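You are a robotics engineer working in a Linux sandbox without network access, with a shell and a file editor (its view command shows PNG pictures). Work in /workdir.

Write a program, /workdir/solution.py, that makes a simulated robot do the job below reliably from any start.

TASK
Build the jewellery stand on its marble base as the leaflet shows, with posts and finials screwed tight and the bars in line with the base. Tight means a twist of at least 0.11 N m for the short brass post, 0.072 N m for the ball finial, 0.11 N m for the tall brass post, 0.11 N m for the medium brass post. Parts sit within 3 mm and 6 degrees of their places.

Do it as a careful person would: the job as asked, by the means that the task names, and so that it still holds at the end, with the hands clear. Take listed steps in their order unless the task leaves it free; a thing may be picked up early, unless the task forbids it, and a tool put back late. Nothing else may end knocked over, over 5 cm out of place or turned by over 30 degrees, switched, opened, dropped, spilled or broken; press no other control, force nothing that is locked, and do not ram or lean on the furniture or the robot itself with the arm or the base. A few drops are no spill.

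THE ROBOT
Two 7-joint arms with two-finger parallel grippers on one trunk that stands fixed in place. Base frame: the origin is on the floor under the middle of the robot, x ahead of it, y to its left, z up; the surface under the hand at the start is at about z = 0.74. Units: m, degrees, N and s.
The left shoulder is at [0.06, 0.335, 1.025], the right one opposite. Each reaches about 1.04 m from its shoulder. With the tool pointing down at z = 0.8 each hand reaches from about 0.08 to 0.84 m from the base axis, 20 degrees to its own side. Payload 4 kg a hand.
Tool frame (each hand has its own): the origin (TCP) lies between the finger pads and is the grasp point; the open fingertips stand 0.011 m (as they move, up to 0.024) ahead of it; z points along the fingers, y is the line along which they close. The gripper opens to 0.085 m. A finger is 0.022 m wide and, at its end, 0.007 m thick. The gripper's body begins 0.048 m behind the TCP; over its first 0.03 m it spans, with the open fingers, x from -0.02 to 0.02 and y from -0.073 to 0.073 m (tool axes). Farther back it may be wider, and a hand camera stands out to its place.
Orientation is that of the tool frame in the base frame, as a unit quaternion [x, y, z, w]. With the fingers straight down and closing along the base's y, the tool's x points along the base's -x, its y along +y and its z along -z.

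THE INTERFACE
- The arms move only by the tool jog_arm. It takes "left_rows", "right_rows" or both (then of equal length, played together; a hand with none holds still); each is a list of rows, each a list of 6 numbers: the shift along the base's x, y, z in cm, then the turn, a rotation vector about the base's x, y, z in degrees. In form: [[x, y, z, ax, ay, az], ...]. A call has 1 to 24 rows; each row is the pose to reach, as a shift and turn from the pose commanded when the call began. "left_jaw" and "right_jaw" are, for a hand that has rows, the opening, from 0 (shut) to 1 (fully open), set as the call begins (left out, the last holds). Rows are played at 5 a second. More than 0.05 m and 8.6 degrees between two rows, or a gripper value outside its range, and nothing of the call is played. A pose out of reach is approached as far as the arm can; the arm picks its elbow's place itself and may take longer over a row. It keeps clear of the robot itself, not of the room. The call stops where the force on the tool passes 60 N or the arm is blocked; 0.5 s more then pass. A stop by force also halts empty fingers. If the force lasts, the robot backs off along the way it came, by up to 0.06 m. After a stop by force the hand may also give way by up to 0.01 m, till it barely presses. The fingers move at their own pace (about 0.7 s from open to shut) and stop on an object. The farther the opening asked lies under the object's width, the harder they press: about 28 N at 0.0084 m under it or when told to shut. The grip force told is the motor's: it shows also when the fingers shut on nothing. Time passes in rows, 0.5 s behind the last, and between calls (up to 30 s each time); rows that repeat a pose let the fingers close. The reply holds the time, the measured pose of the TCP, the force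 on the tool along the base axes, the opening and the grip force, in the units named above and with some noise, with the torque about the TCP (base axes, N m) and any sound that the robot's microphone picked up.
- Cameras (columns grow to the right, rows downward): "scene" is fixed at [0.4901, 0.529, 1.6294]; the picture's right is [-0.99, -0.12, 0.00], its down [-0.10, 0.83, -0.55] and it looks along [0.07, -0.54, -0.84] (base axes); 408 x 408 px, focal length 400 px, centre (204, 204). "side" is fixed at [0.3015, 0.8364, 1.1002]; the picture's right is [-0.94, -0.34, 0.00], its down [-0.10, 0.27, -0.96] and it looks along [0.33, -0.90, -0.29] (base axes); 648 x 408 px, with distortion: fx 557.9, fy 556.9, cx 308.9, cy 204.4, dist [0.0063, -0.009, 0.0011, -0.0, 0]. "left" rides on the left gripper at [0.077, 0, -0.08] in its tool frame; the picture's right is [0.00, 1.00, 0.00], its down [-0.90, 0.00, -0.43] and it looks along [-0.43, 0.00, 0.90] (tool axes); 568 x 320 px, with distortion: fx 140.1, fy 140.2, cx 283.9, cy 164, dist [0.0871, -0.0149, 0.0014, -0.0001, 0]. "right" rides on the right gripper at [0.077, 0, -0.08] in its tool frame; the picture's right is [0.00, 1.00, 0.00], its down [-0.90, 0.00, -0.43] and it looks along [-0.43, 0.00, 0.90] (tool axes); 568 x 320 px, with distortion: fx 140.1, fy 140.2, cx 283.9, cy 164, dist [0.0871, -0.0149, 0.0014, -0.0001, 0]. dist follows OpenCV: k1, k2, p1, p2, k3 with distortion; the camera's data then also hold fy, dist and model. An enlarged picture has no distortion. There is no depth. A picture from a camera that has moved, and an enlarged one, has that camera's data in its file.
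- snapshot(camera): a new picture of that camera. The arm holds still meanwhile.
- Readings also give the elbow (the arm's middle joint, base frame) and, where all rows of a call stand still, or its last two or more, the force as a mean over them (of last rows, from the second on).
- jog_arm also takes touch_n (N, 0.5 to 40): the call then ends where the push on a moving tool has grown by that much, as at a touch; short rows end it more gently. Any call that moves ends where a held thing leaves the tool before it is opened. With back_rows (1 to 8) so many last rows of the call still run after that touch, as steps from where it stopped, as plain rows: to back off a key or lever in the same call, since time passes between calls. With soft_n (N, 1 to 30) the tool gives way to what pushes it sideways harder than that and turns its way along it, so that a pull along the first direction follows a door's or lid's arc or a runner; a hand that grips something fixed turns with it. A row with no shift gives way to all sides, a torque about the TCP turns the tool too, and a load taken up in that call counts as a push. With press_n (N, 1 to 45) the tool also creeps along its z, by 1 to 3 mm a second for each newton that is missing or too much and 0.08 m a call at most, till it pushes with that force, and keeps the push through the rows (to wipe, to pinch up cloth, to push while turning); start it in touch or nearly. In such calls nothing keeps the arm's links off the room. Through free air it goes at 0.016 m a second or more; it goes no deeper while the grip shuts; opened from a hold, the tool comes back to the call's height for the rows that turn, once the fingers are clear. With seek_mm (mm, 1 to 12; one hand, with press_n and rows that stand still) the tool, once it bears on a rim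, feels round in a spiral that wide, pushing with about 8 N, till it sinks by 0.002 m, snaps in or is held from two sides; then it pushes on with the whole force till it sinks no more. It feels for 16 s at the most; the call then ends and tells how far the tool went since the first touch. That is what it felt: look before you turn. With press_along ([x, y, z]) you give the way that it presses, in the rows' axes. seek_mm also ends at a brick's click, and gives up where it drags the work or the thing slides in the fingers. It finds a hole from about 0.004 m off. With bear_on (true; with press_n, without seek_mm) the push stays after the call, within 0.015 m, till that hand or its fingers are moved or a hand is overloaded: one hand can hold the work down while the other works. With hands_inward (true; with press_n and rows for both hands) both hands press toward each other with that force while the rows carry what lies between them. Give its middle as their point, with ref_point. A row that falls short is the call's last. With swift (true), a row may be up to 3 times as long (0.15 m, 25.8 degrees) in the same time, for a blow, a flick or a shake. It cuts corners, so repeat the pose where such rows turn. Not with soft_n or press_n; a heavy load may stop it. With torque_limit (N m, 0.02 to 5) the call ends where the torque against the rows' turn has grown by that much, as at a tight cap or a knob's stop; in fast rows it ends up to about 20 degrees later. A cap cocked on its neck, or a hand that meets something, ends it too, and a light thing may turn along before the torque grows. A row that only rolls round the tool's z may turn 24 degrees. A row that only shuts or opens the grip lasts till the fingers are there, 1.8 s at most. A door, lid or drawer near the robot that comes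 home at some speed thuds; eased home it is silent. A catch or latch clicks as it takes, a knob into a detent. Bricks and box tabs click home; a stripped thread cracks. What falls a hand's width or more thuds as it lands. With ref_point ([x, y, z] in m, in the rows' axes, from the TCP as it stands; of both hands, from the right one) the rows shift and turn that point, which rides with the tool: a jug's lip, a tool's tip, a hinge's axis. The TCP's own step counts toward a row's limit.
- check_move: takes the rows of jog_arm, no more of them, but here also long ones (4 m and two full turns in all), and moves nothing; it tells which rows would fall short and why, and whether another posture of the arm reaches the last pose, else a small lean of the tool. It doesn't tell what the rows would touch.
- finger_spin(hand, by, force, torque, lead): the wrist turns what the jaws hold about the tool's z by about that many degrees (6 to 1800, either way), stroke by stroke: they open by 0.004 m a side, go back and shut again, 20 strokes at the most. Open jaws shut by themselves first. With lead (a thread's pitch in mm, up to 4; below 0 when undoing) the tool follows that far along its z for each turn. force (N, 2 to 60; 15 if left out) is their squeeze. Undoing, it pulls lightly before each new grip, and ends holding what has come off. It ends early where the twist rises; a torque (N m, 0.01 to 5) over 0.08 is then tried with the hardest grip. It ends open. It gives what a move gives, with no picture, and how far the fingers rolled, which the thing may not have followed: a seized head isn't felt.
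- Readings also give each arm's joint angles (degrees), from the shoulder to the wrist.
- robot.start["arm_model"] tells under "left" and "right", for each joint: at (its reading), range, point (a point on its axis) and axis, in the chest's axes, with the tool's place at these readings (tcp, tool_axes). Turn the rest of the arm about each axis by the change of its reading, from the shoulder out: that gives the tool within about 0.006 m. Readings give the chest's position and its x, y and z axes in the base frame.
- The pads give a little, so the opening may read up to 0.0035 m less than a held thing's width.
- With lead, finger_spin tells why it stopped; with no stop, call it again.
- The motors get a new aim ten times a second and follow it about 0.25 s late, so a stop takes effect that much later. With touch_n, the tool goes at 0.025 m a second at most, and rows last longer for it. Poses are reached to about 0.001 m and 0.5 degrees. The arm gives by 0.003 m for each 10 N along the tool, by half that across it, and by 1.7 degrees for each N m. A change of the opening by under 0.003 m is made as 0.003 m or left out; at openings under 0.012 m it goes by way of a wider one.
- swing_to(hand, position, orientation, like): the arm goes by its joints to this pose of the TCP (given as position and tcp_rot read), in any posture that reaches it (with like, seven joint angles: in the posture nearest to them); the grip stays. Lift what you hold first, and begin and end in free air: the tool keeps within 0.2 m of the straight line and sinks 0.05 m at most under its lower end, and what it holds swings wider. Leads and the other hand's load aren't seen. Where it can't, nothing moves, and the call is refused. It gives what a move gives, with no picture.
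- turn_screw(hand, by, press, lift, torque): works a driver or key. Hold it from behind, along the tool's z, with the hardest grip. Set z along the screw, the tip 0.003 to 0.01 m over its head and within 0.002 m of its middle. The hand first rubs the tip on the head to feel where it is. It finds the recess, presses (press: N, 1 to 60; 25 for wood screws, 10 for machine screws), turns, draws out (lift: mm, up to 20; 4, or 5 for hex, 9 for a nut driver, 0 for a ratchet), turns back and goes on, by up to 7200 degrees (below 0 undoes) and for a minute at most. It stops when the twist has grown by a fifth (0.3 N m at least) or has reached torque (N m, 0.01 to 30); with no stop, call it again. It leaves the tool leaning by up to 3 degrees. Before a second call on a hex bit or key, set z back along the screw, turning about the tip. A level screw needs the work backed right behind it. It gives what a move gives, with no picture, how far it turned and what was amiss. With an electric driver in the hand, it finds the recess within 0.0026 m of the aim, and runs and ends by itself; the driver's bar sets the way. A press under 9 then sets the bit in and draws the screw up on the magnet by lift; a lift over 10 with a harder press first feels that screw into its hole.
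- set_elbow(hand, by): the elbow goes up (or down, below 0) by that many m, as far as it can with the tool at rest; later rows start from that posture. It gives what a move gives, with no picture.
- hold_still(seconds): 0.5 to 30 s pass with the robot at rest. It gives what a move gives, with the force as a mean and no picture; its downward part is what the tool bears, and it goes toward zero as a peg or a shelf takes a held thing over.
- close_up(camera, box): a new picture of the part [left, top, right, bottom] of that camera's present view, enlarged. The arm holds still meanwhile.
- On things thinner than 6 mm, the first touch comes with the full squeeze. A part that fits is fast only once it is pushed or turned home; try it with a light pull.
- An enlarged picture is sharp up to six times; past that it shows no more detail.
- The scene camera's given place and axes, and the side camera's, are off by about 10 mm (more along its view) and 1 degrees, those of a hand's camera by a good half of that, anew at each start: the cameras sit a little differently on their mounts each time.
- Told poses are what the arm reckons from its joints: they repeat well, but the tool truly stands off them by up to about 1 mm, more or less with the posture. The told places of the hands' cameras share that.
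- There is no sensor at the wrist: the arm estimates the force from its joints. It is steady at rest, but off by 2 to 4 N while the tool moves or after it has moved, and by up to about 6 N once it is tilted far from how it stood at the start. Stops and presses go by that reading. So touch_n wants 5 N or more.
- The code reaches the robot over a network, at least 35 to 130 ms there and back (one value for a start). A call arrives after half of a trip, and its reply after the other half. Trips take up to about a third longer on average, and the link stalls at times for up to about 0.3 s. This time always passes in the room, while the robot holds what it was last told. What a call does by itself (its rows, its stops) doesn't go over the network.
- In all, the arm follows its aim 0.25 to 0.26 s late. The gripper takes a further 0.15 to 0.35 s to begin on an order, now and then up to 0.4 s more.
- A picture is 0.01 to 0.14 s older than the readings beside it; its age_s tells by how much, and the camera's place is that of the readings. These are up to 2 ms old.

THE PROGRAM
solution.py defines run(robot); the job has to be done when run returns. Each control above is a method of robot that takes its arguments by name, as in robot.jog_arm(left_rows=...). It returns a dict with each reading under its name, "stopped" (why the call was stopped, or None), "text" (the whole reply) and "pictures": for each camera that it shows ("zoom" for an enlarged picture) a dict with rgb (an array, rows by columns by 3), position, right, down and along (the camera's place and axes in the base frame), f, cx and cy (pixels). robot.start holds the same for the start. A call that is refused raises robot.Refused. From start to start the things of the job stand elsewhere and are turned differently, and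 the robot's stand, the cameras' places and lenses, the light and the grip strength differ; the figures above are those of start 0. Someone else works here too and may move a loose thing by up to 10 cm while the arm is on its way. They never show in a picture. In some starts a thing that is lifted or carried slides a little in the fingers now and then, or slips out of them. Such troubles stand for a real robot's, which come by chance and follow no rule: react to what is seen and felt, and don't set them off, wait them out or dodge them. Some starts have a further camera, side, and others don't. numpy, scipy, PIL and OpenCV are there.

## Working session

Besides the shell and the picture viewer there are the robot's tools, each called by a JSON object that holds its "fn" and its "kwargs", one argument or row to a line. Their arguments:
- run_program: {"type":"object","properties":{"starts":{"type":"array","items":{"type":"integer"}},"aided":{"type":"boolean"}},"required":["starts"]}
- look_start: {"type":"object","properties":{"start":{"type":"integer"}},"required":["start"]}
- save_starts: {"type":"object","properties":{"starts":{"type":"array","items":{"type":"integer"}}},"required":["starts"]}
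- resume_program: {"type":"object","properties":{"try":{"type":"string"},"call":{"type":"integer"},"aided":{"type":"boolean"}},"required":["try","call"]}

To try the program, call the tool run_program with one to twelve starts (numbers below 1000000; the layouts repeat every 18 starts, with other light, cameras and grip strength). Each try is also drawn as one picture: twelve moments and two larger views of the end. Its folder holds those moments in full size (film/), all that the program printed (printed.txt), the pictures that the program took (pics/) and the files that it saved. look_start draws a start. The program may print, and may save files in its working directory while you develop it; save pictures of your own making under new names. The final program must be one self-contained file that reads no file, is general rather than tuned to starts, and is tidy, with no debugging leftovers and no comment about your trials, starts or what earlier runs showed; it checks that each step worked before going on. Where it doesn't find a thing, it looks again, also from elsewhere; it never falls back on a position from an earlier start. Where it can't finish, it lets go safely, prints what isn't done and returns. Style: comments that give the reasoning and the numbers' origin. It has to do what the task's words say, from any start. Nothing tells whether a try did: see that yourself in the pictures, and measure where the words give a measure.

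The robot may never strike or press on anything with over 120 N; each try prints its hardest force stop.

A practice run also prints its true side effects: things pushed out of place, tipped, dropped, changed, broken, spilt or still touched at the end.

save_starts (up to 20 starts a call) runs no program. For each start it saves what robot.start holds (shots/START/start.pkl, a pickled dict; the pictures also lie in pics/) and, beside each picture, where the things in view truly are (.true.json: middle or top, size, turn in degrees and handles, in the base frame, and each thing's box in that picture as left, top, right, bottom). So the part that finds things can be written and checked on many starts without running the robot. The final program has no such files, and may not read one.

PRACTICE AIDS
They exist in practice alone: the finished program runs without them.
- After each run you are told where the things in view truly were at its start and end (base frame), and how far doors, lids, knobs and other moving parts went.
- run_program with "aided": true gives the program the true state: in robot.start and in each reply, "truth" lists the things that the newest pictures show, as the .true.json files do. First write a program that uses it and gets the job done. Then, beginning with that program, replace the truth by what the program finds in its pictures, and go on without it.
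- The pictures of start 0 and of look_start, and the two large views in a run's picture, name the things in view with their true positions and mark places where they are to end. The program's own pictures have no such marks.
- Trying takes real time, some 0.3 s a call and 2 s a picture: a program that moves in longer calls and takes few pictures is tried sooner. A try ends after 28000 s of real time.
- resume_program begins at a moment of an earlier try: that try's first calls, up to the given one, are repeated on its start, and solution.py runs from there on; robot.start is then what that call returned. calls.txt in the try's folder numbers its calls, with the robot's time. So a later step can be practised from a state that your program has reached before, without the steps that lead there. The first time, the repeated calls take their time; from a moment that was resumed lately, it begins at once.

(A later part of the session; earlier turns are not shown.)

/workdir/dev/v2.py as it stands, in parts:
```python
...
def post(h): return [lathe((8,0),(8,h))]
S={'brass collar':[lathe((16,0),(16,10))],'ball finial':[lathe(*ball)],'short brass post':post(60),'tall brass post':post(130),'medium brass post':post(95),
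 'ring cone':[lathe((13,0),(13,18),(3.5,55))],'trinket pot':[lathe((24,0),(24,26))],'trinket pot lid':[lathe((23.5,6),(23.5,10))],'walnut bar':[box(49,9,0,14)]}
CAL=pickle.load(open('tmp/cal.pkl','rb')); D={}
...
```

View /workdir/start0/pics/000_scene.png

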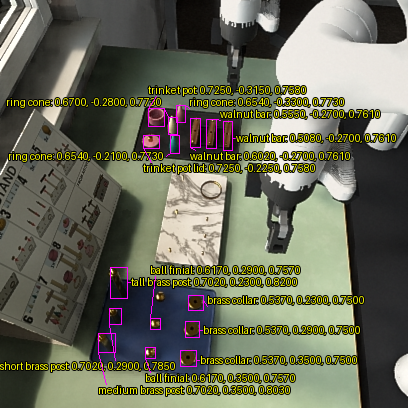

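```bash
cd /workdir && cat dev/core0.py dev/e6.py dev/e7.py dev/e8.py dev/e12.py; ls runs/011_start0 runs/011_start0/film; python -c "
import json;d=json.load(open('start0/pics/000_right.json'));print(d)"
```

```text
import numpy as np, pickle, time
from scipy.spatial.transform import Rotation as Rot
DOWN = np.diag([-1.0, 1.0, -1.0])
def rz(d): return Rot.from_euler('z', d, degrees=True).as_matrix()
def ry(d): return Rot.from_euler('y', d, degrees=True).as_matrix()
def rx(d): return Rot.from_euler('x', d, degrees=True).as_matrix()
LOG=[]
class Arm:
    def __init__(s, robot, side):
        s.robot, s.side = robot, side
        s.take(robot.start)
    def take(s, r):
        s.r = r
        s.p = np.array(r[s.side+'_position']); s.R = Rot.from_quat(r[s.side+'_tcp_rot']).as_matrix()
        s.w = r[s.side+'_grip_width']; s.f=np.array(r[s.side+'_force'])
        return r
    def jog(s, rows, jaw=None, **kw):
        a = {s.side+'_rows': [list(map(float,x)) for x in rows]}
        if jaw is not None: a[s.side+'_jaw'] = float(np.clip(jaw/0.085,0,1))
        t=time.time()
        r=s.take(s.robot.jog_arm(**a, **kw))
        s.dt=time.time()-t
        return r
    def move(s, p, R=None, jaw=None, step=0.04, **kw):
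        R = s.R if R is None else R
        d = np.array(p)-s.p; w = Rot.from_matrix(R@s.R.T).as_rotvec(degrees=True)
        n = max(1,int(np.ceil(max(np.linalg.norm(d)/step, np.linalg.norm(w)/8))))
        if n>24:
            s.jog([np.r_[d*100,w]*(k+1)/n for k in range(24)], jaw, **kw)
            return s.move(p,R,jaw,step,**kw)
        return s.jog([np.r_[d*100,w]*(k+1)/n for k in range(n)], jaw, **kw)
    def say(s,tag=''):
        r=s.r
        print(tag,'t',r['t'],'p',s.p,'rot',Rot.from_matrix(s.R@DOWN.T).as_rotvec(degrees=True).round(1),'w',s.w,'ff',r[s.side+'_finger_force'],'F',s.f,'M',r[s.side+'_moment'],'j7',r[s.side+'_joint angles'][6],'stop',r['stopped'])
    def snap(s):
        r=s.robot.snapshot(camera=s.side); pic=r['pictures'][s.side]
        LOG.append(dict(pic=pic,p=s.p,R=s.R,w=s.w,side=s.side,truth=r.get('truth'))); s.pic=pic
        return pic
    def zoom(s, point, k):
        Rc=np.array([[0,1,0],[-0.902,0,-0.431],[-0.431,0,0.902]])
        q=Rc@(s.R.T@(np.array(point)-s.p)-np.array([0.077,0,-0.08]))
        x=q[:2]/q[2]; r2=x@x; x=x*(1+0.0871*r2-0.0149*r2*r2)
        u,v=283.9+140.1*x[0],164+140.1*x[1]
        hw,hh=284/k,160/k
        u=np.clip(u,hw,568-hw); v=np.clip(v,hh,320-hh)
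        t=time.time()
        r=s.robot.close_up(camera=s.side,box=[float(u-hw),float(v-hh),float(u+hw),float(v+hh)])
        pic=r['pictures']['zoom']
        LOG.append(dict(pic=pic,p=s.p,R=s.R,w=s.w,side=s.side,truth=r.get('truth')))
        s.dt=time.time()-t
        return pic
def dump():
    pickle.dump(LOG,open('log.pkl','wb'))
def fixed(robot,cam,point,k,p=None):
    p=p or robot.start['pictures'].get(cam) or robot.snapshot(camera=cam)['pictures'][cam]; Rc=np.array([p['right'],p['down'],p['along']])
    q=Rc@(np.array(point)-p['position']); u=p['cx']+p['f']*q[0]/q[2]; v=p['cy']+p['f']*q[1]/q[2]
    H,W=p['rgb'].shape[:2]; hw,hh=W/2/k,H/2/k
    u=np.clip(u,hw,W-hw); v=np.clip(v,hh,H-hh)
    r=robot.close_up(camera=cam,box=[float(u-hw),float(v-hh),float(u+hw),float(v+hh)])
    return r['pictures']['zoom']
def extra(r):
    return ' | '.join(l for l in r['text'].split('\n') if not l.startswith(('left_','right_','chest','t:','left joints','right joints')))
def tru(r,name):
    return [(t['centre'],t['yaw'],t['tilt']) for t in r.get('truth',[]) if name in t['name']]
np.set_printoptions(precision=4,suppress=True,linewidth=200)
def tip(w): return 0.011+np.sqrt(0.05715**2-(w/2-0.0054)**2)-0.04347

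def arms(robot):
    r=robot.hold_still(seconds=0.5); out=[]
    for side in ('left','right'):
        a=Arm.__new__(Arm); a.robot=robot; a.side=side; a.take(r); out.append(a)
    return out
def T(robot,*names,zmin=0.79):
    out={}
    for cam in ('side','scene'):
        r=robot.snapshot(camera=cam)
        for t in r.get('truth',[]):
            if any(n in t['name'] for n in names) and t['centre'][2]>zmin: out[tuple(t['centre'])]=(t['name'],t['centre'],t['yaw'],t['tilt'])
        if out: break
    print('    truth',list(out.values()))
def yawof(a): 
    return np.degrees(np.arctan2(-a.R[0,1],a.R[1,1]))
def near(phi,tilt): return rz(phi)@ry(-tilt)@DOWN
def far(phi,tilt): return rz(phi+180)@ry(tilt)@DOWN
def roll(a,deg,dz=0,rate=24,**kw):
    n=int(np.ceil(abs(deg)/rate))
    return a.jog([[0,0,dz*100*(k+1)/n,0,0,deg*(k+1)/n] for k in range(n)],**kw)
def screw(robot,A,s,z,name,y0,stroke,n,wopen):
    for i in range(n):
        A.jog([[0]*6],jaw=0.0); 
        roll(A,-stroke,-stroke/360*0.001); A.say('turned'); z-=stroke/360*0.001
        A.jog([[0]*6],jaw=wopen); T(robot,name)
        if i<n-1:
            roll(A,stroke-8); A.move([*s,z],rz(y0)@DOWN); A.say('back')
def run(robot):
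    L,R=arms(robot)
    S=[np.array([0.6126,0.0106+d]) for d in (0.1076,0,-0.1076)]
    L.move([*S[0],0.95],rz(150)@DOWN); L.move([0.65,0.3,0.96],rz(80)@DOWN);L.move([0.65,0.35,0.96],near(0,15),jaw=0.032)
    c=np.array([0.7023,0.351]); z=0.745+0.095-0.012
    L.move([*c,0.92],near(0,15)); L.move([*c,z],near(0,15),step=0.02); L.jog([[0]*6],jaw=0.0); L.say('medium')
    L.move([*c,0.92],near(0,15)); L.move([0.55,0.33,0.92],near(0,15)); L.move([0.53,0.05,0.92],near(-15,15)); L.move([*S[2],0.90],near(-15,15)); T(robot,'medium')
    L.move([*S[2],z+0.025+0.012],near(-15,15)); L.say('over'); L.zoom([*S[2],0.78],5)
    L.move([*S[2],z+0.023],near(-15,15),touch_n=6); L.say('down'); T(robot,'medium')
    if L.p[2]>z+0.030:
        L.jog([[0]*6]*3,press_n=10,seek_mm=5,press_along=[0,0,-1]); L.say('seek'); print(extra(L.r))
    L.jog([[0]*6],jaw=0.032); T(robot,'medium'); L.move([*S[2],0.96],near(-15,15)); L.move([0.55,0.1,0.98],near(0,0)); L.move([0.5,0.35,1.0],near(60,0))
    s=np.array([0.6128,-0.0968]); z=0.773+0.095-0.026+tip(0.016)
    R.move([*s,0.96],rz(0)@DOWN,jaw=0.026); R.move([*s,z],rz(0)@DOWN,step=0.02)
    screw(robot,R,s,z,'medium',0,300,4,0.026)
    R.move([*s,0.96]); R.move([0.45,-0.35,1.0],rz(-200)@DOWN); R.move([0.45,-0.35,1.0],rz(-90)@DOWN)
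    c=np.array([0.7023,0.231]); z=0.745+0.13-0.026+tip(0.016)
    L.move([*c,0.96],rz(90)@DOWN,jaw=0.03); L.move([*c,z],rz(90)@DOWN,step=0.02); L.jog([[0]*6],jaw=0.0); L.say('tall')
    L.move([*c,0.94]); L.move([0.68,0.05,0.94],rz(200)@DOWN); L.move([*S[1],0.93],rz(310)@DOWN); L.move([*S[1],z+0.025+0.012]); L.zoom([*S[1],0.78],5)
    L.move([*S[1],z+0.023],touch_n=6); L.say('down'); T(robot,'tall')
    if L.p[2]>z+0.030:
        L.jog([[0]*6]*3,press_n=10,seek_mm=5); L.say('seek'); print(extra(L.r))
    screw(robot,L,S[1],L.p[2],'tall',310,300,4,0.026)
    L.move([*S[1],0.99]); L.move([0.5,0.35,1.0],rz(90)@DOWN)
    Y=rz(-90)@DOWN; z=0.7525+tip(0.018)
    for x,s,h in ((0.602,[0.6123,0.1172],0.06),(0.555,[0.6126,0.0106],0.13),(0.508,[0.6128,-0.0968],0.095)):
        b=np.array([x,-0.27])
        R.move([*b,0.9],Y,jaw=0.03); R.move([*b,z],Y,step=0.02); R.jog([[0]*6],jaw=0.005); R.say('bar')
        zs=z-0.751+0.77+h
        R.move([*b,zs+0.05],Y); R.move([0.53,s[1],zs+0.04],Y); R.move([*s,zs+0.035],Y); R.move([*s,zs+0.025],Y); R.say('over'); T(robot,'bar')
        R.move([*s,zs-0.002],Y,touch_n=6); R.say('down')
        if R.p[2]>zs+0.008:
            R.jog([[0]*6]*3,press_n=10,seek_mm=5); R.say('seek')
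        R.jog([[0]*6],jaw=0.03); R.move([*s,zs+0.04],Y); R.move([0.53,s[1],zs+0.05],Y); R.move([0.53,-0.27,zs+0.05],Y); T(robot,'bar')
    R.move([0.45,-0.35,1.0],Y)
    print('CHECKPOINT',robot.hold_still(seconds=0.5)['t'])
    c=np.array([0.6173,0.291]); z=0.745+0.007+tip(0.022)
    L.move([*c,0.9],rz(90)@DOWN,jaw=0.036); L.move([*c,z],rz(90)@DOWN,step=0.02); L.jog([[0]*6],jaw=0.01); L.say('finial')
    L.move([*c,0.98])
    for s,h in ((S[0],0.06),(S[1],0.13)):
        zs=z-0.745+0.784+h
        L.move([*s,0.98],rz(90)@DOWN); L.move([*s,zs+0.011]); L.zoom(L.p-[0,0,0.02],5)
        L.move([*s,zs-0.002],touch_n=6); L.say(f'down {zs}'); T(robot,'finial')
        L.move([*s,zs+0.02],touch_n=6); L.say('up'); T(robot,'finial')
        if L.r['stopped']: break
        L.move([*s,0.98])
    dump()
def TT(robot,y):
    out={}
    for cam in ('side',):
        r=robot.snapshot(camera=cam)
        for t in r.get('truth',[]):
            if abs(t['centre'][1]-y)<0.01 and t['centre'][2]>0.79: out[tuple(t['centre'])]=(t['name'],t['centre'],t['yaw'],t['tilt'])
    print('    truth',list(out.values()))
def screw(robot,A,s,z,y0,strokes,wopen):
    for i,stroke in enumerate(strokes):
        if i:
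            roll(A,strokes[i-1]-8); A.move([*s,z],rz(y0)@DOWN)
        A.jog([[0]*6],jaw=0.0); 
        roll(A,-stroke,-stroke/360*0.001); A.say('turned'); z-=stroke/360*0.001
        A.jog([[0]*6],jaw=wopen); TT(robot,s[1])
def run(robot):
    L,R=arms(robot)
    S=[np.array([0.6126,0.0106+d]) for d in (0.1076,0,-0.1076)]
    for s,h,y,y0,strokes in ((S[0],0.06,0.351,150,[120]*11),(S[1],0.13,0.291,300,[300]*3+[160]+[15]*5)):
        c=np.array([0.6173,y]); z=0.745+0.007+tip(0.022)
        L.move([*c,0.9],rz(90)@DOWN,jaw=0.036); L.move([*c,z],rz(90)@DOWN,step=0.02); L.jog([[0]*6],jaw=0.01); L.say('finial')
        zs=z-0.745+0.784+h
        L.move([*c,zs+0.03]); 
        if y0>200: L.move([0.55,0.2,zs+0.03],rz(200)@DOWN)
        L.move([*s,zs+0.03],rz(y0)@DOWN); L.move([*s,zs+0.011]); L.zoom(L.p-[0,0,0.02],5)
        L.move([*s,zs-0.002],touch_n=6); L.say(f'down {zs}'); TT(robot,s[1])
        print('CHECKPOINT',robot.hold_still(seconds=0.5)['t'])
        screw(robot,L,s,L.p[2],y0,strokes if y0<200 else strokes[:4]+[100],0.031)
        L.move([*s,0.98]); L.move([0.58,0.3,0.98],rz(130)@DOWN)
    dump()
def TT(robot,y):
    out={}
    for cam in ('side',):
        r=robot.snapshot(camera=cam)
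        for t in r.get('truth',[]):
            if abs(t['centre'][1]-y)<0.01 and t['centre'][2]>0.79: out[tuple(t['centre'])]=(t['name'],t['centre'],t['yaw'],t['tilt'])
    print('    truth',list(out.values()))
def M(A,n=1.0):
    r=A.take(A.robot.hold_still(seconds=n)); return r[A.side+'_moment'][2]
def run(robot):
    L,R=arms(robot)
    S=[np.array([0.6126,0.0106+d]) for d in (0.1076,0,-0.1076)]
    s=S[1]; z=0.9504
    L.move([0.55,0.2,0.98],rz(220)@DOWN); L.move([*s,0.98],rz(310)@DOWN); L.move([*s,z],step=0.02)
    for i in range(3):
        if i: roll(L,292); L.move([*s,z],rz(310)@DOWN)
        L.jog([[0]*6],jaw=0.0); roll(L,-300,-0.00083,torque_limit=0.1); z-=0.00083; L.say('turned'); TT(robot,s[1])
        L.jog([[0]*6],jaw=0.031)
        if L.r['stopped']: break
    L.move([*s,z],rz(100)@DOWN); L.move([*s,z],rz(200)@DOWN); L.move([*s,z],rz(300)@DOWN); L.jog([[0]*6],jaw=0.0)
    print('CHECKPOINT',robot.hold_still(seconds=0.5)['t'])
    roll(L,-80); TT(robot,s[1])
    for i in range(12):
        L.jog([[0,0,0,0,0,-5]]); print('M',M(L),M(L),M(L),round(yawof(L),1),extra(L.r)); TT(robot,s[1])
    L.jog([[0]*6],jaw=0.031); print('M open',M(L),M(L),M(L)); TT(robot,s[1])
    for i in range(4):
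        L.jog([[0,0,0,0,0,-5]]); print('M free',M(L),M(L),M(L))
    L.move([*s,0.99]); L.move([0.5,0.35,1.0],rz(90)@DOWN)
    z=0.748+tip(0.026)
    for c,p,yaw in (((0.654,-0.21),(0.5342,0.0683),-45),((0.654,-0.33),(0.5342,0.1156),-45),((0.67,-0.28),(0.5342,0.021),-45)):
        Y=rz(-90)@DOWN; Y2=rz(yaw)@DOWN
        R.move([*c,0.87],Y,jaw=0.036); R.move([*c,z],Y,step=0.02); R.jog([[0]*6],jaw=0.01); R.say('cone')
        R.move([*c,0.87]); R.move([0.5,-0.1,0.87],Y2); R.move([0.5,p[1],0.87],Y2); R.move([*p,0.87]); R.move([*p,z+0.015+0.018]); R.zoom(R.p-[0,0,0.02],4)
        R.move([*p,z+0.013],touch_n=6); R.say('down')
        if R.p[2]>z+0.02:
            R.jog([[0]*6]*3,press_n=10,seek_mm=5); R.say('seek')
        R.jog([[0]*6],jaw=0.034); R.move([*p,0.87]); R.move([0.5,p[1],0.87]); R.move([0.5,-0.2,0.87]); T(robot,'cone',zmin=0.78)
    p=(0.5336,-0.0703); Y=DOWN
    for c,z,zs,w,name in (((0.725,-0.315),0.755+tip(0.047),0.015,0.047,'pot'),((0.725,-0.225),0.757+tip(0.014),0.035,0.014,'lid')):
        R.move([*c,0.87],Y,jaw=w+0.014); R.move([*c,z],Y,step=0.02); R.jog([[0]*6],jaw=w-0.01); R.say(name)
        R.move([*c,0.87]); R.move([0.52,-0.25,0.87]); R.move([*p,0.87]); R.move([*p,z+zs+0.012]); R.zoom(R.p-[0,0,0.02],3)
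        R.move([*p,z+zs-0.004],touch_n=6); R.say('down'); print(z+zs)
        R.jog([[0]*6],jaw=w+0.01); R.move([*p,0.87]); R.zoom([*p,0.78],3); R.move([0.5,-0.25,0.87]); T(robot,'pot',zmin=0.7)
    R.move([0.45,-0.35,1.0]); fixed(robot,'side',[0.58,0.02,0.83],2.2); fixed(robot,'scene',[0.58,0.02,0.83],2.5)
    dump()
def run(robot):
    L,R=arms(robot)
    S=[np.array([0.6126,0.0106+d]) for d in (0.1076,0,-0.1076)]
    s=S[0]; z=L.p[2]
    L.move([*s,z],rz(220)@DOWN); L.jog([[0]*6],jaw=0.0); roll(L,-40); L.jog([[0]*6],jaw=0.025)
    for tq in (0.11,0.13,0.15,0.17,0.19,0.22,0.26):
        L.move([*s,z],rz(220)@DOWN); t=L.r['t']
        r=L.take(robot.finger_spin(hand='left',by=40,lead=1.0,torque=tq)); print(tq,round(r['t']-t,1),round(yawof(L)),extra(r),[k for k in r if not k.startswith(('left','right','chest'))])
    T(robot,'short')
    L.move([*s,0.95],rz(150)@DOWN)
    r=robot.check_move(left_rows=[[0,0,2,0,0,0],[10,-30,0,0,0,0]]); print(r.keys(),r['text'])
    r=robot.check_move(left_rows=[[0,0,2,0,0,0],[0,10,0,0,0,30]]); print(r['stopped'],r['text'])
    r=robot.check_move(left_rows=[[0,0,0,0,0,100],[0,0,0,0,0,170],[0,0,0,0,0,260]]); print(r['stopped'],r['text'])
    c=np.array([0.7023,0.351]); z=0.745+0.095-0.026+tip(0.016)
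    L.move([*c,0.95],rz(90)@DOWN,jaw=0.03); L.move([*c,z],step=0.02); L.jog([[0]*6],jaw=0.0)
    L.move([*c,0.92]); L.move([0.53,0.3,0.92]); L.move([0.53,0.01,0.92]); s=S[1]; zs=z+0.025
    for off in ((0.003,0),(0,0.003),(0.002,0),(0,0.002),(-0.002,0),(0,-0.002),(0.0013,0),(0,0)):
        q=s+off
        L.move([*q,zs+0.03],rz(130)@DOWN); L.move([*q,zs+0.012]); L.move([*q,zs-0.002],touch_n=6); print(off,'stop at',((L.p-[*s,zs])*1000).round(1),L.f,L.w); T(robot,'medium')
        L.move(L.p+[0,0,0.005],touch_n=6); print('   pull',((L.p-[*s,zs])*1000).round(1),L.f,extra(L.r)); T(robot,'medium')
        if L.r['stopped']: break
    roll(L,-60); L.say('turned')
    L.move(L.p+[0,0,0.005],touch_n=6); print('   pull',((L.p-[*s,zs])*1000).round(1),L.f,extra(L.r)); T(robot,'medium')
    L.jog([[0]*6],jaw=0.03); L.move([*s,0.95]); L.move([0.5,0.3,0.95],rz(90)@DOWN)
    # tracked commands
    r=robot.jog_arm(left_rows=[[0,0,1,0,0,0]]); L.take(robot.hold_still(seconds=1.0)); cmd=L.p.copy(); R0=L.R.copy()
    for rep in range(2):
      for d in ((8,0,0),(0,0,-3),(0,0,-2),(0,0,-1),(0,0,6),(0,-8,0),(0,0,-3),(0.1,0,-2),(0,-0.1,-1),(-0.1,0.1,6),(-8,8,0)):
        n=int(np.ceil(np.linalg.norm(d)/4)); L.jog([np.r_[d,0,0,0]*(k+1)/n for k in range(n)]); cmd+=np.array(d)/100
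        a=L.p-cmd; L.take(robot.hold_still(seconds=0.5))
        print(d,(a*1000).round(1),((L.p-cmd)*1000).round(1),Rot.from_matrix(L.R@R0.T).as_rotvec(degrees=True).round(1))
    print(L.r['text'])
runs/011_start0:
calls.txt
film
film.png
log.pkl
pics
printed.txt
solution.py

runs/011_start0/film:
00_172s.png
01_192s.png
02_217s.png
03_243s.png
04_273s.png
05_304s.png
06_342s.png
07_380s.png
08_423s.png
09_470s.png
10_522s.png
11_567s.png
{'position': [0.4267, -0.2041, 1.1115], 'right': [-0.0004, 1.0, 0.0002], 'down': [0.9024, 0.0002, 0.4309], 'along': [0.4309, 0.0004, -0.9024], 'f': 140.1, 'cx': 283.9, 'cy': 164.0, 'fy': 140.2, 'dist': [0.0871, -0.0149, 0.0014, -0.0001, 0], 'model': 'radial', 'age_s': 0.03}
```

```bash
cd /workdir && cat dev/e9.py dev/e10.py dev/e11.py | grep -v '^def TT\|^    out=\|^    for cam\|^        r=robot.snap\|^        for t in\|^            if abs\|^    print(.    truth' ; for r in 013 014 015; do echo == $r; cut -c1-260 runs/${r}_start0/printed.txt | sed 's/ball finial/F/g; s/walnut bar/B/g; s/brass post/P/g' | tail -22; done
```

```text
def M(A,n=0.5):
    r=A.take(A.robot.hold_still(seconds=n)); return r[A.side+'_moment'][2]
def run(robot):
    L,R=arms(robot)
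    S=[np.array([0.6126,0.0106+d]) for d in (0.1076,0,-0.1076)]
    s=S[1]; z=0.9504
    L.move([0.55,0.2,0.98],rz(220)@DOWN); L.move([*s,0.98],rz(310)@DOWN); L.move([*s,z],step=0.02)
    for i in range(3):
        L.jog([[0]*6],jaw=0.0); roll(L,-310,-0.00086); z-=0.00086; L.say('turned'); TT(robot,s[1])
        L.jog([[0]*6],jaw=0.031); roll(L,302); L.move([*s,z],rz(310)@DOWN)
    L.jog([[0]*6],jaw=0.0)
    print('CHECKPOINT',robot.hold_still(seconds=0.5)['t'])
    roll(L,-50); TT(robot,s[1])
    for i in range(12):
        r=L.jog([[0,0,0,0,0,-4]]); print('M',r['left_moment'][2],M(L),M(L),round(yawof(L),1),extra(r)); TT(robot,s[1])
    for d,rate in ((10,2),(20,24),(40,8),(5,5),(30,24),(10,1)):
        r=roll(L,-d,rate=rate); print('M',d,rate,r['left_moment'][2],M(L),M(L),M(L),M(L),round(yawof(L),1),extra(r))
        L.jog([[0]*6],jaw=0.031); print('M open',M(L),M(L)); TT(robot,s[1])
        L.jog([[0]*6],jaw=0.0); print('M shut',M(L),M(L))
    L.jog([[0]*6],jaw=0.031); L.move([*s,z],rz(200)@DOWN)
    r=L.take(robot.finger_spin(hand='left',by=60,lead=1.0,torque=0.15)); L.say('spin'); print(extra(r)); TT(robot,s[1])
    L.move([*s,0.99]); L.move([0.5,0.35,1.0],rz(90)@DOWN); fixed(robot,'side',[*s,0.92],6)
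    dump()
def M(A,n=0.5):
    r=A.take(A.robot.hold_still(seconds=n)); return r[A.side+'_moment'][2]
def trial(robot,L,tag,rows,wopen=0.026,**kw):
    L.jog([[0]*6]*2,jaw=0.0); ff=L.r['left_finger_force']; w=L.w
    r=L.jog(rows,**kw); a=r['left_moment'][2]; F=L.f; b=M(L); L.jog([[0]*6],jaw=wopen); c=M(L)
    r2=robot.snapshot(camera='side')
    print(tag,'ff',ff,w,'first %.2f rest %.2f'%(a-c,b-c),'F',F-L.f,tru(r2,'short'),extra(r))
def run(robot):
    L,R=arms(robot)
    s=np.array([0.6126,0.1182])
    def at(depth,yaw=200,off=(0,0,0)):
        Y=rz(yaw)@DOWN
        L.move(np.array([*s,0.83-depth+tip(0.016)+0.004])+Y@off,Y); L.move(np.array([*s,0.83-depth+tip(0.016)])+Y@off,Y)
    turn=lambda d,n:[[0,0,0,0,0,-d*(k+1)/n] for k in range(n)]
    at(0.026)
    for i in range(3): trial(robot,L,'26 mm',turn(48,2))
    at(0.008)
    for i in range(3): trial(robot,L,'8 mm',turn(48,2))
    at(0.016)
    for i in range(2): trial(robot,L,'16 mm',turn(48,2))
    at(0.044)
    for i in range(3): trial(robot,L,'44 mm',turn(48,2))
    at(0.026)
    for i in range(2): trial(robot,L,'side push',[list(L.R@[0,0.4,0])+[0,0,0],list(L.R@[0,0.4,0])+[0,0,-12]]); at(0.026)
    for i in range(2): trial(robot,L,'tilt x',[[0,0,0,*(L.R@[3,0,0])],[0,0,0,*(L.R@[3,0,8])],[0,0,0,*(L.R@[3,0,16])]]); at(0.026)
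    for i in range(2): trial(robot,L,'slow',turn(24,12))
    at(0.026)
    for i in range(2): trial(robot,L,'saw',[[0,0,0,0,0,x] for x in (-10,-6,-16,-12,-22,-18,-28)])
    dump()
    print(tag,'    truth',list(out.values()))
def run(robot):
    L,R=arms(robot)
    S=[np.array([0.6126,0.0106+d]) for d in (0.1076,0,-0.1076)]
    s=S[1]; z=0.9504
    L.move([0.55,0.2,0.98],rz(220)@DOWN); L.move([*s,0.98],rz(310)@DOWN); L.move([*s,z],step=0.02)
    for i in range(3):
        L.jog([[0]*6],jaw=0.0); roll(L,-310,-0.00086); z-=0.00086
        L.jog([[0]*6],jaw=0.031); roll(L,302); L.move([*s,z],rz(310)@DOWN)
    L.jog([[0]*6],jaw=0.0); roll(L,-220); print(extra(L.r)); TT(robot,s[1],'tight')
    L.jog([[0]*6],jaw=0.06); L.move([*s,0.97],rz(90)@DOWN); L.snap(); L.zoom([*s,0.914],3)
    zb=0.902+tip(0.018); q=s+[0,0.026]
    L.move([*q,0.97],rz(90)@DOWN); L.move([*q,zb],step=0.02); L.say('at'); TT(robot,s[1])
    L.jog([[0]*6]*2,jaw=0.016); L.say('squared'); TT(robot,s[1])
    L.jog([[0]*6],jaw=0.03); TT(robot,s[1],'open'); L.jog([[0]*6],jaw=0.016)
    for d in (15,-30,15):
        ref=np.array([*s,L.p[2]])-L.p
        n=int(abs(d)/5); L.jog([[0,0,0,0,0,d*(k+1)/n] for k in range(n)],ref_point=list(map(float,ref))); L.say(f'turned {d}'); print(extra(L.r)); TT(robot,s[1])
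    L.jog([[0]*6],jaw=0.04); L.move([*q,0.97]); L.move([*s,0.97],rz(200)@DOWN); L.move([*s,z]); L.jog([[0]*6]*2,jaw=0.0)
    for i in range(7):
        L.jog([[0,0,0.2,0,0,0]]); L.say('pull')
    L.jog([[0]*6],jaw=0.031); L.say('open'); L.move([*s,z],rz(300)@DOWN)
    for i in range(6):
        L.jog([[0]*6]*2,jaw=0.0); roll(L,-48); print(extra(L.r)); L.jog([[0]*6],jaw=0.031); TT(robot,s[1],'crank')
    L.move([*s,0.99]); L.move([0.5,0.35,1.0],rz(90)@DOWN)
    dump()
== 013
M open -0.03 -0.03
    truth [('B', [0.612, 0.011, 0.91], -110.0, 0), ('tall P', [0.612, 0.01, 0.845], 106.0, 0), ('F', [0.612, 0.01, 0.926], 86.0, 0)]
M shut -0.04 -0.04
M 40 8 0.14 0.04 0.05 0.03 0.04 141.9 
M open -0.03 -0.03
    truth [('B', [0.612, 0.011, 0.91], -111.0, 0), ('tall P', [0.612, 0.01, 0.845], 105.0, 0), ('F', [0.612, 0.01, 0.926], 85.0, 0)]
M shut -0.04 -0.03
M 5 5 -0.14 -0.19 -0.2 -0.21 -0.22 136.9 
M open -0.29 -0.29
    truth [('B', [0.612, 0.011, 0.91], -111.0, 0), ('tall P', [0.612, 0.01, 0.845], 105.0, 0), ('F', [0.612, 0.01, 0.926], 84.0, 0)]
M shut -0.29 -0.29
M 30 24 -0.06 -0.15 -0.14 -0.14 -0.15 106.6 
M open -0.13 -0.13
    truth [('B', [0.612, 0.011, 0.91], -111.0, 0), ('tall P', [0.612, 0.01, 0.845], 105.0, 0), ('F', [0.612, 0.01, 0.926], 84.0, 0)]
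M shut -0.13 -0.12
M 10 1 0.21 0.11 0.1 0.1 0.09 97.0 
M open 0.02 0.02
    truth [('B', [0.612, 0.011, 0.91], -112.0, 0), ('tall P', [0.612, 0.01, 0.845], 105.0, 0), ('F', [0.612, 0.01, 0.926], 83.0, 0)]
M shut 0.01 0.01
spin t 746.0 p [0.6127 0.011  0.948 ] rot [  -0.    -0.3 -169.1] w 0.032 ff 0.0 F [1.3 0.4 0.5] M [0.21, 0.41, 0.0] j7 -49.8 stop the twist at the wrist rose to the torque asked for
fingers rolled: 2.0 | strokes: 2 | stopped: the twist at the wrist rose to the torque asked for
    truth [('B', [0.612, 0.011, 0.91], -111.0, 0), ('tall P', [0.612, 0.01, 0.845], 105.0, 0), ('F', [0.612, 0.01, 0.926], 83.0, 0)]
== 014
26 mm ff 28.2 0.016 first 0.16 rest 0.07 F [-2.9  1.8  2.1] [([0.612, 0.117, 0.81], -5.0, 0)] 
26 mm ff 27.2 0.016 first 0.08 rest 0.02 F [-4.3  0.6  0.1] [([0.612, 0.117, 0.81], -6.0, 0)] 
26 mm ff 28.2 0.016 first -0.21 rest -0.17 F [-3.  -1.   1.1] [([0.612, 0.117, 0.81], -6.0, 0)] 
8 mm ff 27.9 0.016 first 0.00 rest 0.00 F [-1.9 -0.7 -0.3] [([0.612, 0.117, 0.81], -6.0, 0)] 
8 mm ff 28.3 0.016 first 0.13 rest 0.07 F [-0.6 -0.5  0. ] [([0.612, 0.117, 0.81], -6.0, 0)] 
8 mm ff 28.1 0.016 first 0.05 rest -0.06 F [ 0.2 -0.2  0.2] [([0.612, 0.117, 0.81], -6.0, 0)] 
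16 mm ff 27.4 0.016 first 0.03 rest -0.04 F [-0.3  1.4  0.3] [([0.612, 0.117, 0.81], -6.0, 0)] 
16 mm ff 26.9 0.016 first 0.00 rest -0.05 F [-1.4  1.5  1.7] [([0.612, 0.117, 0.81], -6.0, 0)] 
44 mm ff 27.8 0.016 first 0.21 rest 0.14 F [-0.9 -2.6  0. ] [([0.612, 0.117, 0.81], -7.0, 0)] 
44 mm ff 27.7 0.016 first 0.15 rest 0.12 F [-2.6 -0.9 -0.2] [([0.612, 0.117, 0.81], -7.0, 0)] 
44 mm ff 27.9 0.016 first 0.23 rest 0.05 F [ 2.2  3.1 -0.1] [([0.612, 0.117, 0.81], -7.0, 0)] 
side push ff 27.3 0.016 first 0.10 rest 0.07 F [-5.   4.3  2. ] [([0.612, 0.117, 0.81], -7.0, 0)] 
side push ff 27.7 0.016 first 0.07 rest 0.11 F [-4.5  4.6  1.9] [([0.612, 0.117, 0.81], -7.0, 0)] 
tilt x ff 28.0 0.016 first -0.02 rest -0.03 F [ 2.6 -1.1 -0.4] [([0.612, 0.117, 0.81], -7.0, 0)] 
tilt x ff 27.3 0.016 first 0.16 rest 0.14 F [ 2.1 -2.2  1.1] [([0.612, 0.117, 0.81], -7.0, 0)] 
slow ff 27.9 0.016 first 0.19 rest 0.15 F [1.3 0.5 0.2] [([0.612, 0.117, 0.81], -7.0, 0)] 
slow ff 28.1 0.016 first 0.13 rest 0.04 F [-0.1 -0.1  0.1] [([0.612, 0.117, 0.81], -8.0, 0)] 
saw ff 28.1 0.016 first 0.19 rest 0.10 F [ 3.  -0.8  0.1] [([0.612, 0.117, 0.81], -8.0, 0)] 
saw ff 27.9 0.016 first 0.14 rest 0.21 F [-0.6 -1.4  0.8] [([0.612, 0.117, 0.81], -8.0, 0)] 
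== 015

     truth [('B', [0.612, 0.011, 0.91], -93.0, 0), ('tall P', [0.612, 0.01, 0.845], 98.0, 0), ('F', [0.612, 0.01, 0.926], 100.0, 0)]
pull t 647.0 p [0.6128 0.011  0.9479] rot [  -0.2   -0.  -160.2] w 0.0212 ff 27.6 F [ 2.3  0.1 -4. ] M [-0.2, 0.38, -0.16] j7 -62.7 stop None
pull t 647.8 p [0.6128 0.011  0.9479] rot [  -0.2   -0.  -160.2] w 0.0212 ff 27.7 F [ 2.1  0.3 -9.3] M [-0.21, 0.38, -0.16] j7 -62.7 stop None
pull t 648.5 p [0.6129 0.011  0.9479] rot [  -0.3   -0.  -160.2] w 0.0212 ff 27.9 F [  1.8   0.4 -14. ] M [-0.19, 0.4, -0.14] j7 -62.6 stop None
pull t 649.3 p [0.6129 0.011  0.9479] rot [  -0.5    0.2 -160.2] w 0.0212 ff 28.6 F [  1.7   0.5 -16.7] M [-0.17, 0.41, -0.14] j7 -62.6 stop None
pull t 650.1 p [0.6128 0.011  0.948 ] rot [  -0.7    0.3 -160.2] w 0.0212 ff 28.1 F [  2.    0.2 -17.3] M [-0.16, 0.4, -0.15] j7 -62.5 stop None
pull t 650.8 p [0.6125 0.011  0.9483] rot [  -0.8    0.3 -160.2] w 0.0212 ff 27.7 F [  1.3  -0.2 -17.6] M [-0.08, 0.25, -0.14] j7 -62.4 stop None
pull t 651.6 p [0.6119 0.0109 0.9488] rot [  -1.1    0.3 -160.2] w 0.0212 ff 27.8 F [  0.8  -0.5 -17.3] M [-0.19, 0.16, -0.15] j7 -62.4 stop None
open t 653.2 p [0.611  0.0105 0.9496] rot [  -0.8    0.2 -160.1] w 0.0308 ff 0.0 F [-0.5  0.5  1.1] M [0.04, 0.05, -0.13] j7 -62.5 stop None

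crank     truth [('B', [0.612, 0.011, 0.91], -93.0, 0), ('tall P', [0.612, 0.01, 0.845], 98.0, 0), ('F', [0.612, 0.01, 0.926], 89.0, 0)]

crank     truth [('B', [0.612, 0.011, 0.91], -93.0, 0), ('tall P', [0.612, 0.01, 0.845], 98.0, 0), ('F', [0.612, 0.01, 0.926], 87.0, 0)]

crank     truth [('B', [0.612, 0.011, 0.91], -93.0, 0), ('tall P', [0.612, 0.01, 0.845], 98.0, 0), ('F', [0.612, 0.01, 0.926], 86.0, 0)]
stopped in row 2 (left hand): the held thing left the tool; the commanded pose is now the measured one
crank     truth [('B', [0.612, 0.011, 0.91], -93.0, 0), ('tall P', [0.612, 0.01, 0.845], 98.0, 0), ('F', [0.612, 0.01, 0.926], 85.0, 0)]

crank     truth [('B', [0.612, 0.011, 0.91], -93.0, 0), ('tall P', [0.612, 0.01, 0.845], 98.0, 0), ('F', [0.612, 0.01, 0.926], 85.0, 0)]

crank     truth [('B', [0.612, 0.011, 0.91], -93.0, 0), ('tall P', [0.612, 0.01, 0.845], 98.0, 0), ('F', [0.612, 0.01, 0.926], 85.0, 0)]
```

```bash
cd /workdir && python -c "
import pickle,glob,json,numpy as np
for s in range(18):
    d=pickle.load(open(f'shots/{s}/start.pkl','rb'))
    T=json.load(open(glob.glob(f'shots/{s}/pics/*scene.true.json')[0]))
    T=T if isinstance(T,list) else T.get('things',T)
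    print(s,d['chest position'],np.round(d['chest axes'][0],3),list(d['pictures']),sorted({t['foot_top_z'][0] for t in T}),d['left_position'],d['right_position'],d['left_joint angles'][6],d['right_joint angles'][6])
print([k for k in d])
"; cut -c1-330 runs/016_start0/printed.txt | head -12
```

```text
0 [0.0001, -0.0, 1.0248] [1. 0. 0.] ['scene', 'right', 'left', 'side'] [0.745, 0.751] [0.4158, 0.1982, 1.0881] [0.5036, -0.2041, 1.0326] 155.8 142.0
1 [0.0, 0.0, 1.0248] [1. 0. 0.] ['scene', 'right', 'left', 'side'] [0.745, 0.751] [0.4267, 0.171, 1.0783] [0.5189, -0.1602, 0.9881] 150.4 140.9
2 [-0.0, -0.0001, 1.0247] [1. 0. 0.] ['scene', 'right', 'left', 'side'] [0.727, 0.745, 0.751] [0.4164, 0.1954, 1.0732] [0.4997, -0.2141, 1.005] 152.2 140.7
3 [-0.0, 0.0001, 1.0247] [1. 0. 0.] ['scene', 'right', 'left', 'side'] [0.745, 0.751] [0.4764, 0.2632, 1.0609] [0.5019, -0.209, 1.0432] 150.5 144.7
4 [-0.0, 0.0001, 1.0248] [1. 0. 0.] ['scene', 'right', 'left', 'side'] [0.745, 0.751] [0.4443, 0.119, 1.068] [0.5007, -0.2109, 1.0326] 139.8 143.1
5 [0.0002, -0.0, 1.0247] [1. 0. 0.] ['scene', 'right', 'left', 'side'] [0.745, 0.751] [0.5133, 0.1797, 1.0377] [0.5024, -0.2077, 1.0444] 145.4 144.5
6 [0.0001, 0.0002, 1.0247] [1. 0. 0.] ['scene', 'right', 'left', 'side'] [0.745, 0.751] [0.4493, 0.098, 1.0571] [0.4509, -0.3026, 1.0892] 141.4 144.9
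7 [-0.0, -0.0, 1.0248] [1. 0. 0.] ['scene', 'right', 'left', 'side'] [0.727, 0.745, 0.751] [0.4285, 0.1659, 1.0726] [0.507, -0.196, 1.0541] 149.3 142.3
8 [-0.0002, 0.0001, 1.0247] [1. 0. 0.] ['scene', 'right', 'left', 'side'] [0.745, 0.751] [0.5037, 0.2041, 1.0194] [0.5185, -0.1624, 1.0245] 133.8 141.3
9 [0.0001, -0.0001, 1.0249] [1. 0. 0.] ['scene', 'right', 'left', 'side'] [0.745, 0.751] [0.5092, 0.29, 1.0383] [0.508, -0.1939, 1.0362] 143.2 143.1
10 [-0.0001, 0.0001, 1.0247] [1. 0. 0.] ['scene', 'right', 'left', 'side'] [0.745, 0.751] [0.438, 0.1405, 1.0759] [0.3608, -0.693, 1.0122] 140.7 -132.1
11 [-0.0002, -0.0001, 1.0249] [1. 0. 0.] ['scene', 'right', 'left', 'side'] [0.745, 0.751] [0.4509, 0.3028, 1.0904] [0.5276, -0.1309, 1.0307] 169.2 141.5
12 [0.0, -0.0001, 1.0249] [1. 0. 0.] ['scene', 'right', 'left', 'side'] [0.745, 0.751] [0.4771, 0.2596, 1.075] [0.5065, -0.1951, 1.051] 150.9 144.2
13 [0.0, -0.0001, 1.0248] [1. 0. 0.] ['scene', 'right', 'left', 'side'] [0.745, 0.751] [0.4882, 0.2387, 1.0645] [0.4151, -0.1977, 1.0824] 158.7 137.7
14 [-0.0, 0.0, 1.0247] [1. 0. 0.] ['scene', 'right', 'left', 'side'] [0.745, 0.751] [0.5068, 0.2831, 1.0226] [0.5048, -0.2009, 1.0535] 138.8 145.5
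15 [0.0002, 0.0002, 1.0248] [1. 0. 0.] ['scene', 'right', 'left', 'side'] [0.745, 0.751] [0.5203, 0.1569, 1.0067] [0.4785, -0.2577, 1.0353] 148.2 136.2
16 [0.0001, -0.0, 1.0247] [1. 0. 0.] ['scene', 'right', 'left', 'side'] [0.745, 0.751] [0.4566, 0.2947, 1.0735] [0.4396, -0.1345, 1.0738] 129.5 141.2
17 [0.0001, -0.0001, 1.0248] [1. 0. 0.] ['scene', 'right', 'left', 'side'] [0.745, 0.751] [0.4849, 0.2447, 1.0343] [0.5324, -0.1085, 1.0036] 155.3 141.0
['stopped', 'text', 't', 'left_position', 'left_tcp_rot', 'left_force', 'left_moment', 'left_grip_width', 'left_finger_force', 'left_joint angles', 'left_elbow', 'right_position', 'right_tcp_rot', 'right_force', 'right_moment', 'right_grip_width', 'right_finger_force', 'right_joint angles', 'right_elbow', 'chest position', 'chest axes', 'pictures', 'arm_model']
0.11 11.2 -142 fingers rolled: 1.0 | strokes: 2 | stopped: the twist at the wrist rose to the torque asked for ['stopped', 'text', 't', 'fingers rolled', 'strokes', 'truth', 'pictures']
0.13 11.7 -147 fingers rolled: 2.0 | strokes: 2 | stopped: the twist at the wrist rose to the torque asked for ['stopped', 'text', 't', 'fingers rolled', 'strokes', 'truth', 'pictures']
0.15 11.6 -152 fingers rolled: 2.0 | strokes: 2 | stopped: the twist at the wrist rose to the torque asked for ['stopped', 'text', 't', 'fingers rolled', 'strokes', 'truth', 'pictures']
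0.17 14.6 170 fingers rolled: 40.0 | strokes: 2 ['stopped', 'text', 't', 'fingers rolled', 'strokes', 'truth', 'pictures']
0.19 14.7 166 fingers rolled: 40.0 | strokes: 2 ['stopped', 'text', 't', 'fingers rolled', 'strokes', 'truth', 'pictures']
0.22 6.4 -180 fingers rolled: 40.0 | strokes: 1 ['stopped', 'text', 't', 'fingers rolled', 'strokes', 'truth', 'pictures']
0.26 6.6 180 fingers rolled: 40.0 | strokes: 1 ['stopped', 'text', 't', 'fingers rolled', 'strokes', 'truth', 'pictures']
    truth [('short brass post', [0.612, 0.117, 0.81], -6.0, 0)]
dict_keys(['stopped', 'text', 'left hand would fall short', 'truth', 'pictures']) left hand would fall short: row 2 (row 2: joint 4 at its end (1 is at the shoulder); short by 0.169 m and 0.0 degrees; no clear posture reaches the last pose from here)
None every row is in reach
None left hand would fall short: row 3 (row 3: joint 6, 7 at its end (1 is at the shoulder); short by 0.001 m and 37.0 degrees; another posture of the arm reaches the last pose)
(0.003, 0) stop at [ 3.6 -0.2  6.6] [-0.8  1.6  0.4] 0.016
```

```bash
cd /workdir && cut -c1-230 runs/015_start0/printed.txt | sed 's/ball finial/F/g; s/walnut bar/B/g; s/brass post/P/g; s/\[0.612, 0.01[0-9]*, //g' | grep -v '^$' | head -20; sed -n 12,34p runs/016_start0/printed.txt | cut -c1-200 | grep -v truth; cat shots/0/pics/*scene.true.json | head -c 700
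```

```text
tight     truth [('B', 0.91], -108.0, 0), ('tall P', 0.845], 106.0, 0), ('F', 0.926], 86.0, 0)]
at t 627.5 p [0.6125 0.0365 0.9259] rot [ 0.  -0.1 90.2] w 0.06 ff 0.0 F [ 1.2  1.2 -1.8] M [-0.12, 0.44, -0.15] j7 40.4 stop None
     truth [('B', 0.91], -108.0, 0), ('tall P', 0.845], 106.0, 0), ('F', 0.926], 86.0, 0)]
squared t 630.2 p [0.6131 0.0368 0.9273] rot [ 0.1 -0.1 90.3] w 0.018 ff 16.3 F [2.4 2.7 1.4] M [0.01, 0.09, 0.09] j7 40.5 stop None
     truth [('B', 0.91], -90.0, 0), ('tall P', 0.845], 106.0, 0), ('F', 0.926], 104.0, 0)]
open     truth [('B', 0.91], -90.0, 0), ('tall P', 0.845], 106.0, 0), ('F', 0.926], 104.0, 0)]
turned 15 t 634.0 p [0.6067 0.035  0.9259] rot [ -0.1  -0.1 105.1] w 0.018 ff 18.5 F [ 4.  -0.3  0.4] M [0.1, 0.43, -0.19] j7 25.1 stop None
     truth [('B', 0.91], -75.0, 0), ('tall P', 0.845], 115.0, 0), ('F', 0.926], 118.0, 0)]
turned -30 t 636.3 p [0.6169 0.0352 0.9257] rot [ 0.5  0.  75.6] w 0.02 ff 18.0 F [-4.   2.8  1.6] M [-0.12, 0.17, 0.17] j7 55.2 stop None
     truth [('B', 0.91], -99.0, 0), ('tall P', 0.845], 93.0, 0), ('F', 0.926], 95.0, 0)]
turned 15 t 638.0 p [0.6141 0.0347 0.9257] rot [-0.3 -0.1 89.8] w 0.0192 ff 15.6 F [ 5.2  1.2 -0.8] M [-0.3, -0.17, -0.34] j7 40.5 stop None
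     truth [('B', 0.91], -93.0, 0), ('tall P', 0.845], 98.0, 0), ('F', 0.926], 100.0, 0)]
pull t 647.0 p [0.6128 0.011  0.9479] rot [  -0.2   -0.  -160.2] w 0.0212 ff 27.6 F [ 2.3  0.1 -4. ] M [-0.2, 0.38, -0.16] j7 -62.7 stop None
pull t 647.8 p [0.6128 0.011  0.9479] rot [  -0.2   -0.  -160.2] w 0.0212 ff 27.7 F [ 2.1  0.3 -9.3] M [-0.21, 0.38, -0.16] j7 -62.7 stop None
pull t 648.5 p [0.6129 0.011  0.9479] rot [  -0.3   -0.  -160.2] w 0.0212 ff 27.9 F [  1.8   0.4 -14. ] M [-0.19, 0.4, -0.14] j7 -62.6 stop None
pull t 649.3 p [0.6129 0.011  0.9479] rot [  -0.5    0.2 -160.2] w 0.0212 ff 28.6 F [  1.7   0.5 -16.7] M [-0.17, 0.41, -0.14] j7 -62.6 stop None
pull t 650.1 p [0.6128 0.011  0.948 ] rot [  -0.7    0.3 -160.2] w 0.0212 ff 28.1 F [  2.    0.2 -17.3] M [-0.16, 0.4, -0.15] j7 -62.5 stop None
pull t 650.8 p [0.6125 0.011  0.9483] rot [  -0.8    0.3 -160.2] w 0.0212 ff 27.7 F [  1.3  -0.2 -17.6] M [-0.08, 0.25, -0.14] j7 -62.4 stop None
pull t 651.6 p [0.6119 0.0109 0.9488] rot [  -1.1    0.3 -160.2] w 0.0212 ff 27.8 F [  0.8  -0.5 -17.3] M [-0.19, 0.16, -0.15] j7 -62.4 stop None
open t 653.2 p [0.611  0.0105 0.9496] rot [  -0.8    0.2 -160.1] w 0.0308 ff 0.0 F [-0.5  0.5  1.1] M [0.04, 0.05, -0.13] j7 -62.5 stop None
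(0.003, 0) stop at [ 3.6 -0.2  6.6] [-0.8  1.6  0.4] 0.016
   pull [ 3.5 -0.1 11.9] [ 0.   0.9 -1.7] 
(0, 0.003) stop at [0.5 2.6 6.8] [-0.5  2.3  1.3] 0.016
   pull [ 0.5  2.7 11.8] [ 0.7  2.6 -0.8] 
(0.002, 0) stop at [ 1.7 -0.5 -0.2] [0.  1.3 3. ] 0.016
   pull [ 1.9 -0.3  2.9] [ 1.1  0.6 -0.5] 
(0, 0.002) stop at [ 0.4  1.3 -0.2] [-0.3 -0.1  2.4] 0.016
   pull [0.4 1.5 3.3] [ 0.4  1.6 -1.5] 
(-0.002, 0) stop at [-2.2 -0.6  6.5] [-0.3  1.1  1. ] 0.016
   pull [-1.9 -0.1 11.6] [ 0.3  0.4 -0.3] 
(0, -0.002) stop at [ 0.2 -1.3 -0.6] [1.8 4.6 4.2] 0.016
   pull [-0.1 -1.3  0.8] [ 3.2  3.  -1.3] 
{"time_s": 0.0, "things": [{"name": "brass collar", "centre": [0.537, 0.35, 0.75], "size": [0.032, 0.03, 0.01], "yaw": -90.0, "tilt": 0, "foot_top_z": [0.745, 0.755], "box": [180, 350, 196, 366]}, {"name": "walnut bar", "centre": [0.508, -0.27, 0.761], "size": [0.098, 0.018, 0.02], "yaw": -90.0, "tilt": 0, "foot_top_z": [0.751, 0.771], "box": [223, 121, 232, 150]}, {"name": "brass collar", "centre": [0.537, 0.29, 0.75], "size": [0.032, 0.03, 0.01], "yaw": -90.0, "tilt": 0, "foot_top_z": [0.745, 0.755], "box": [185, 321, 199, 337]}, {"name": "walnut bar", "centre": [0.555, -0.27, 0.761], "size": [0.098, 0.018, 0.02], "yaw": -90.0, "tilt": 0, "foot_top_z": [0.751, 0.771], "box": [206, 119, 216
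```

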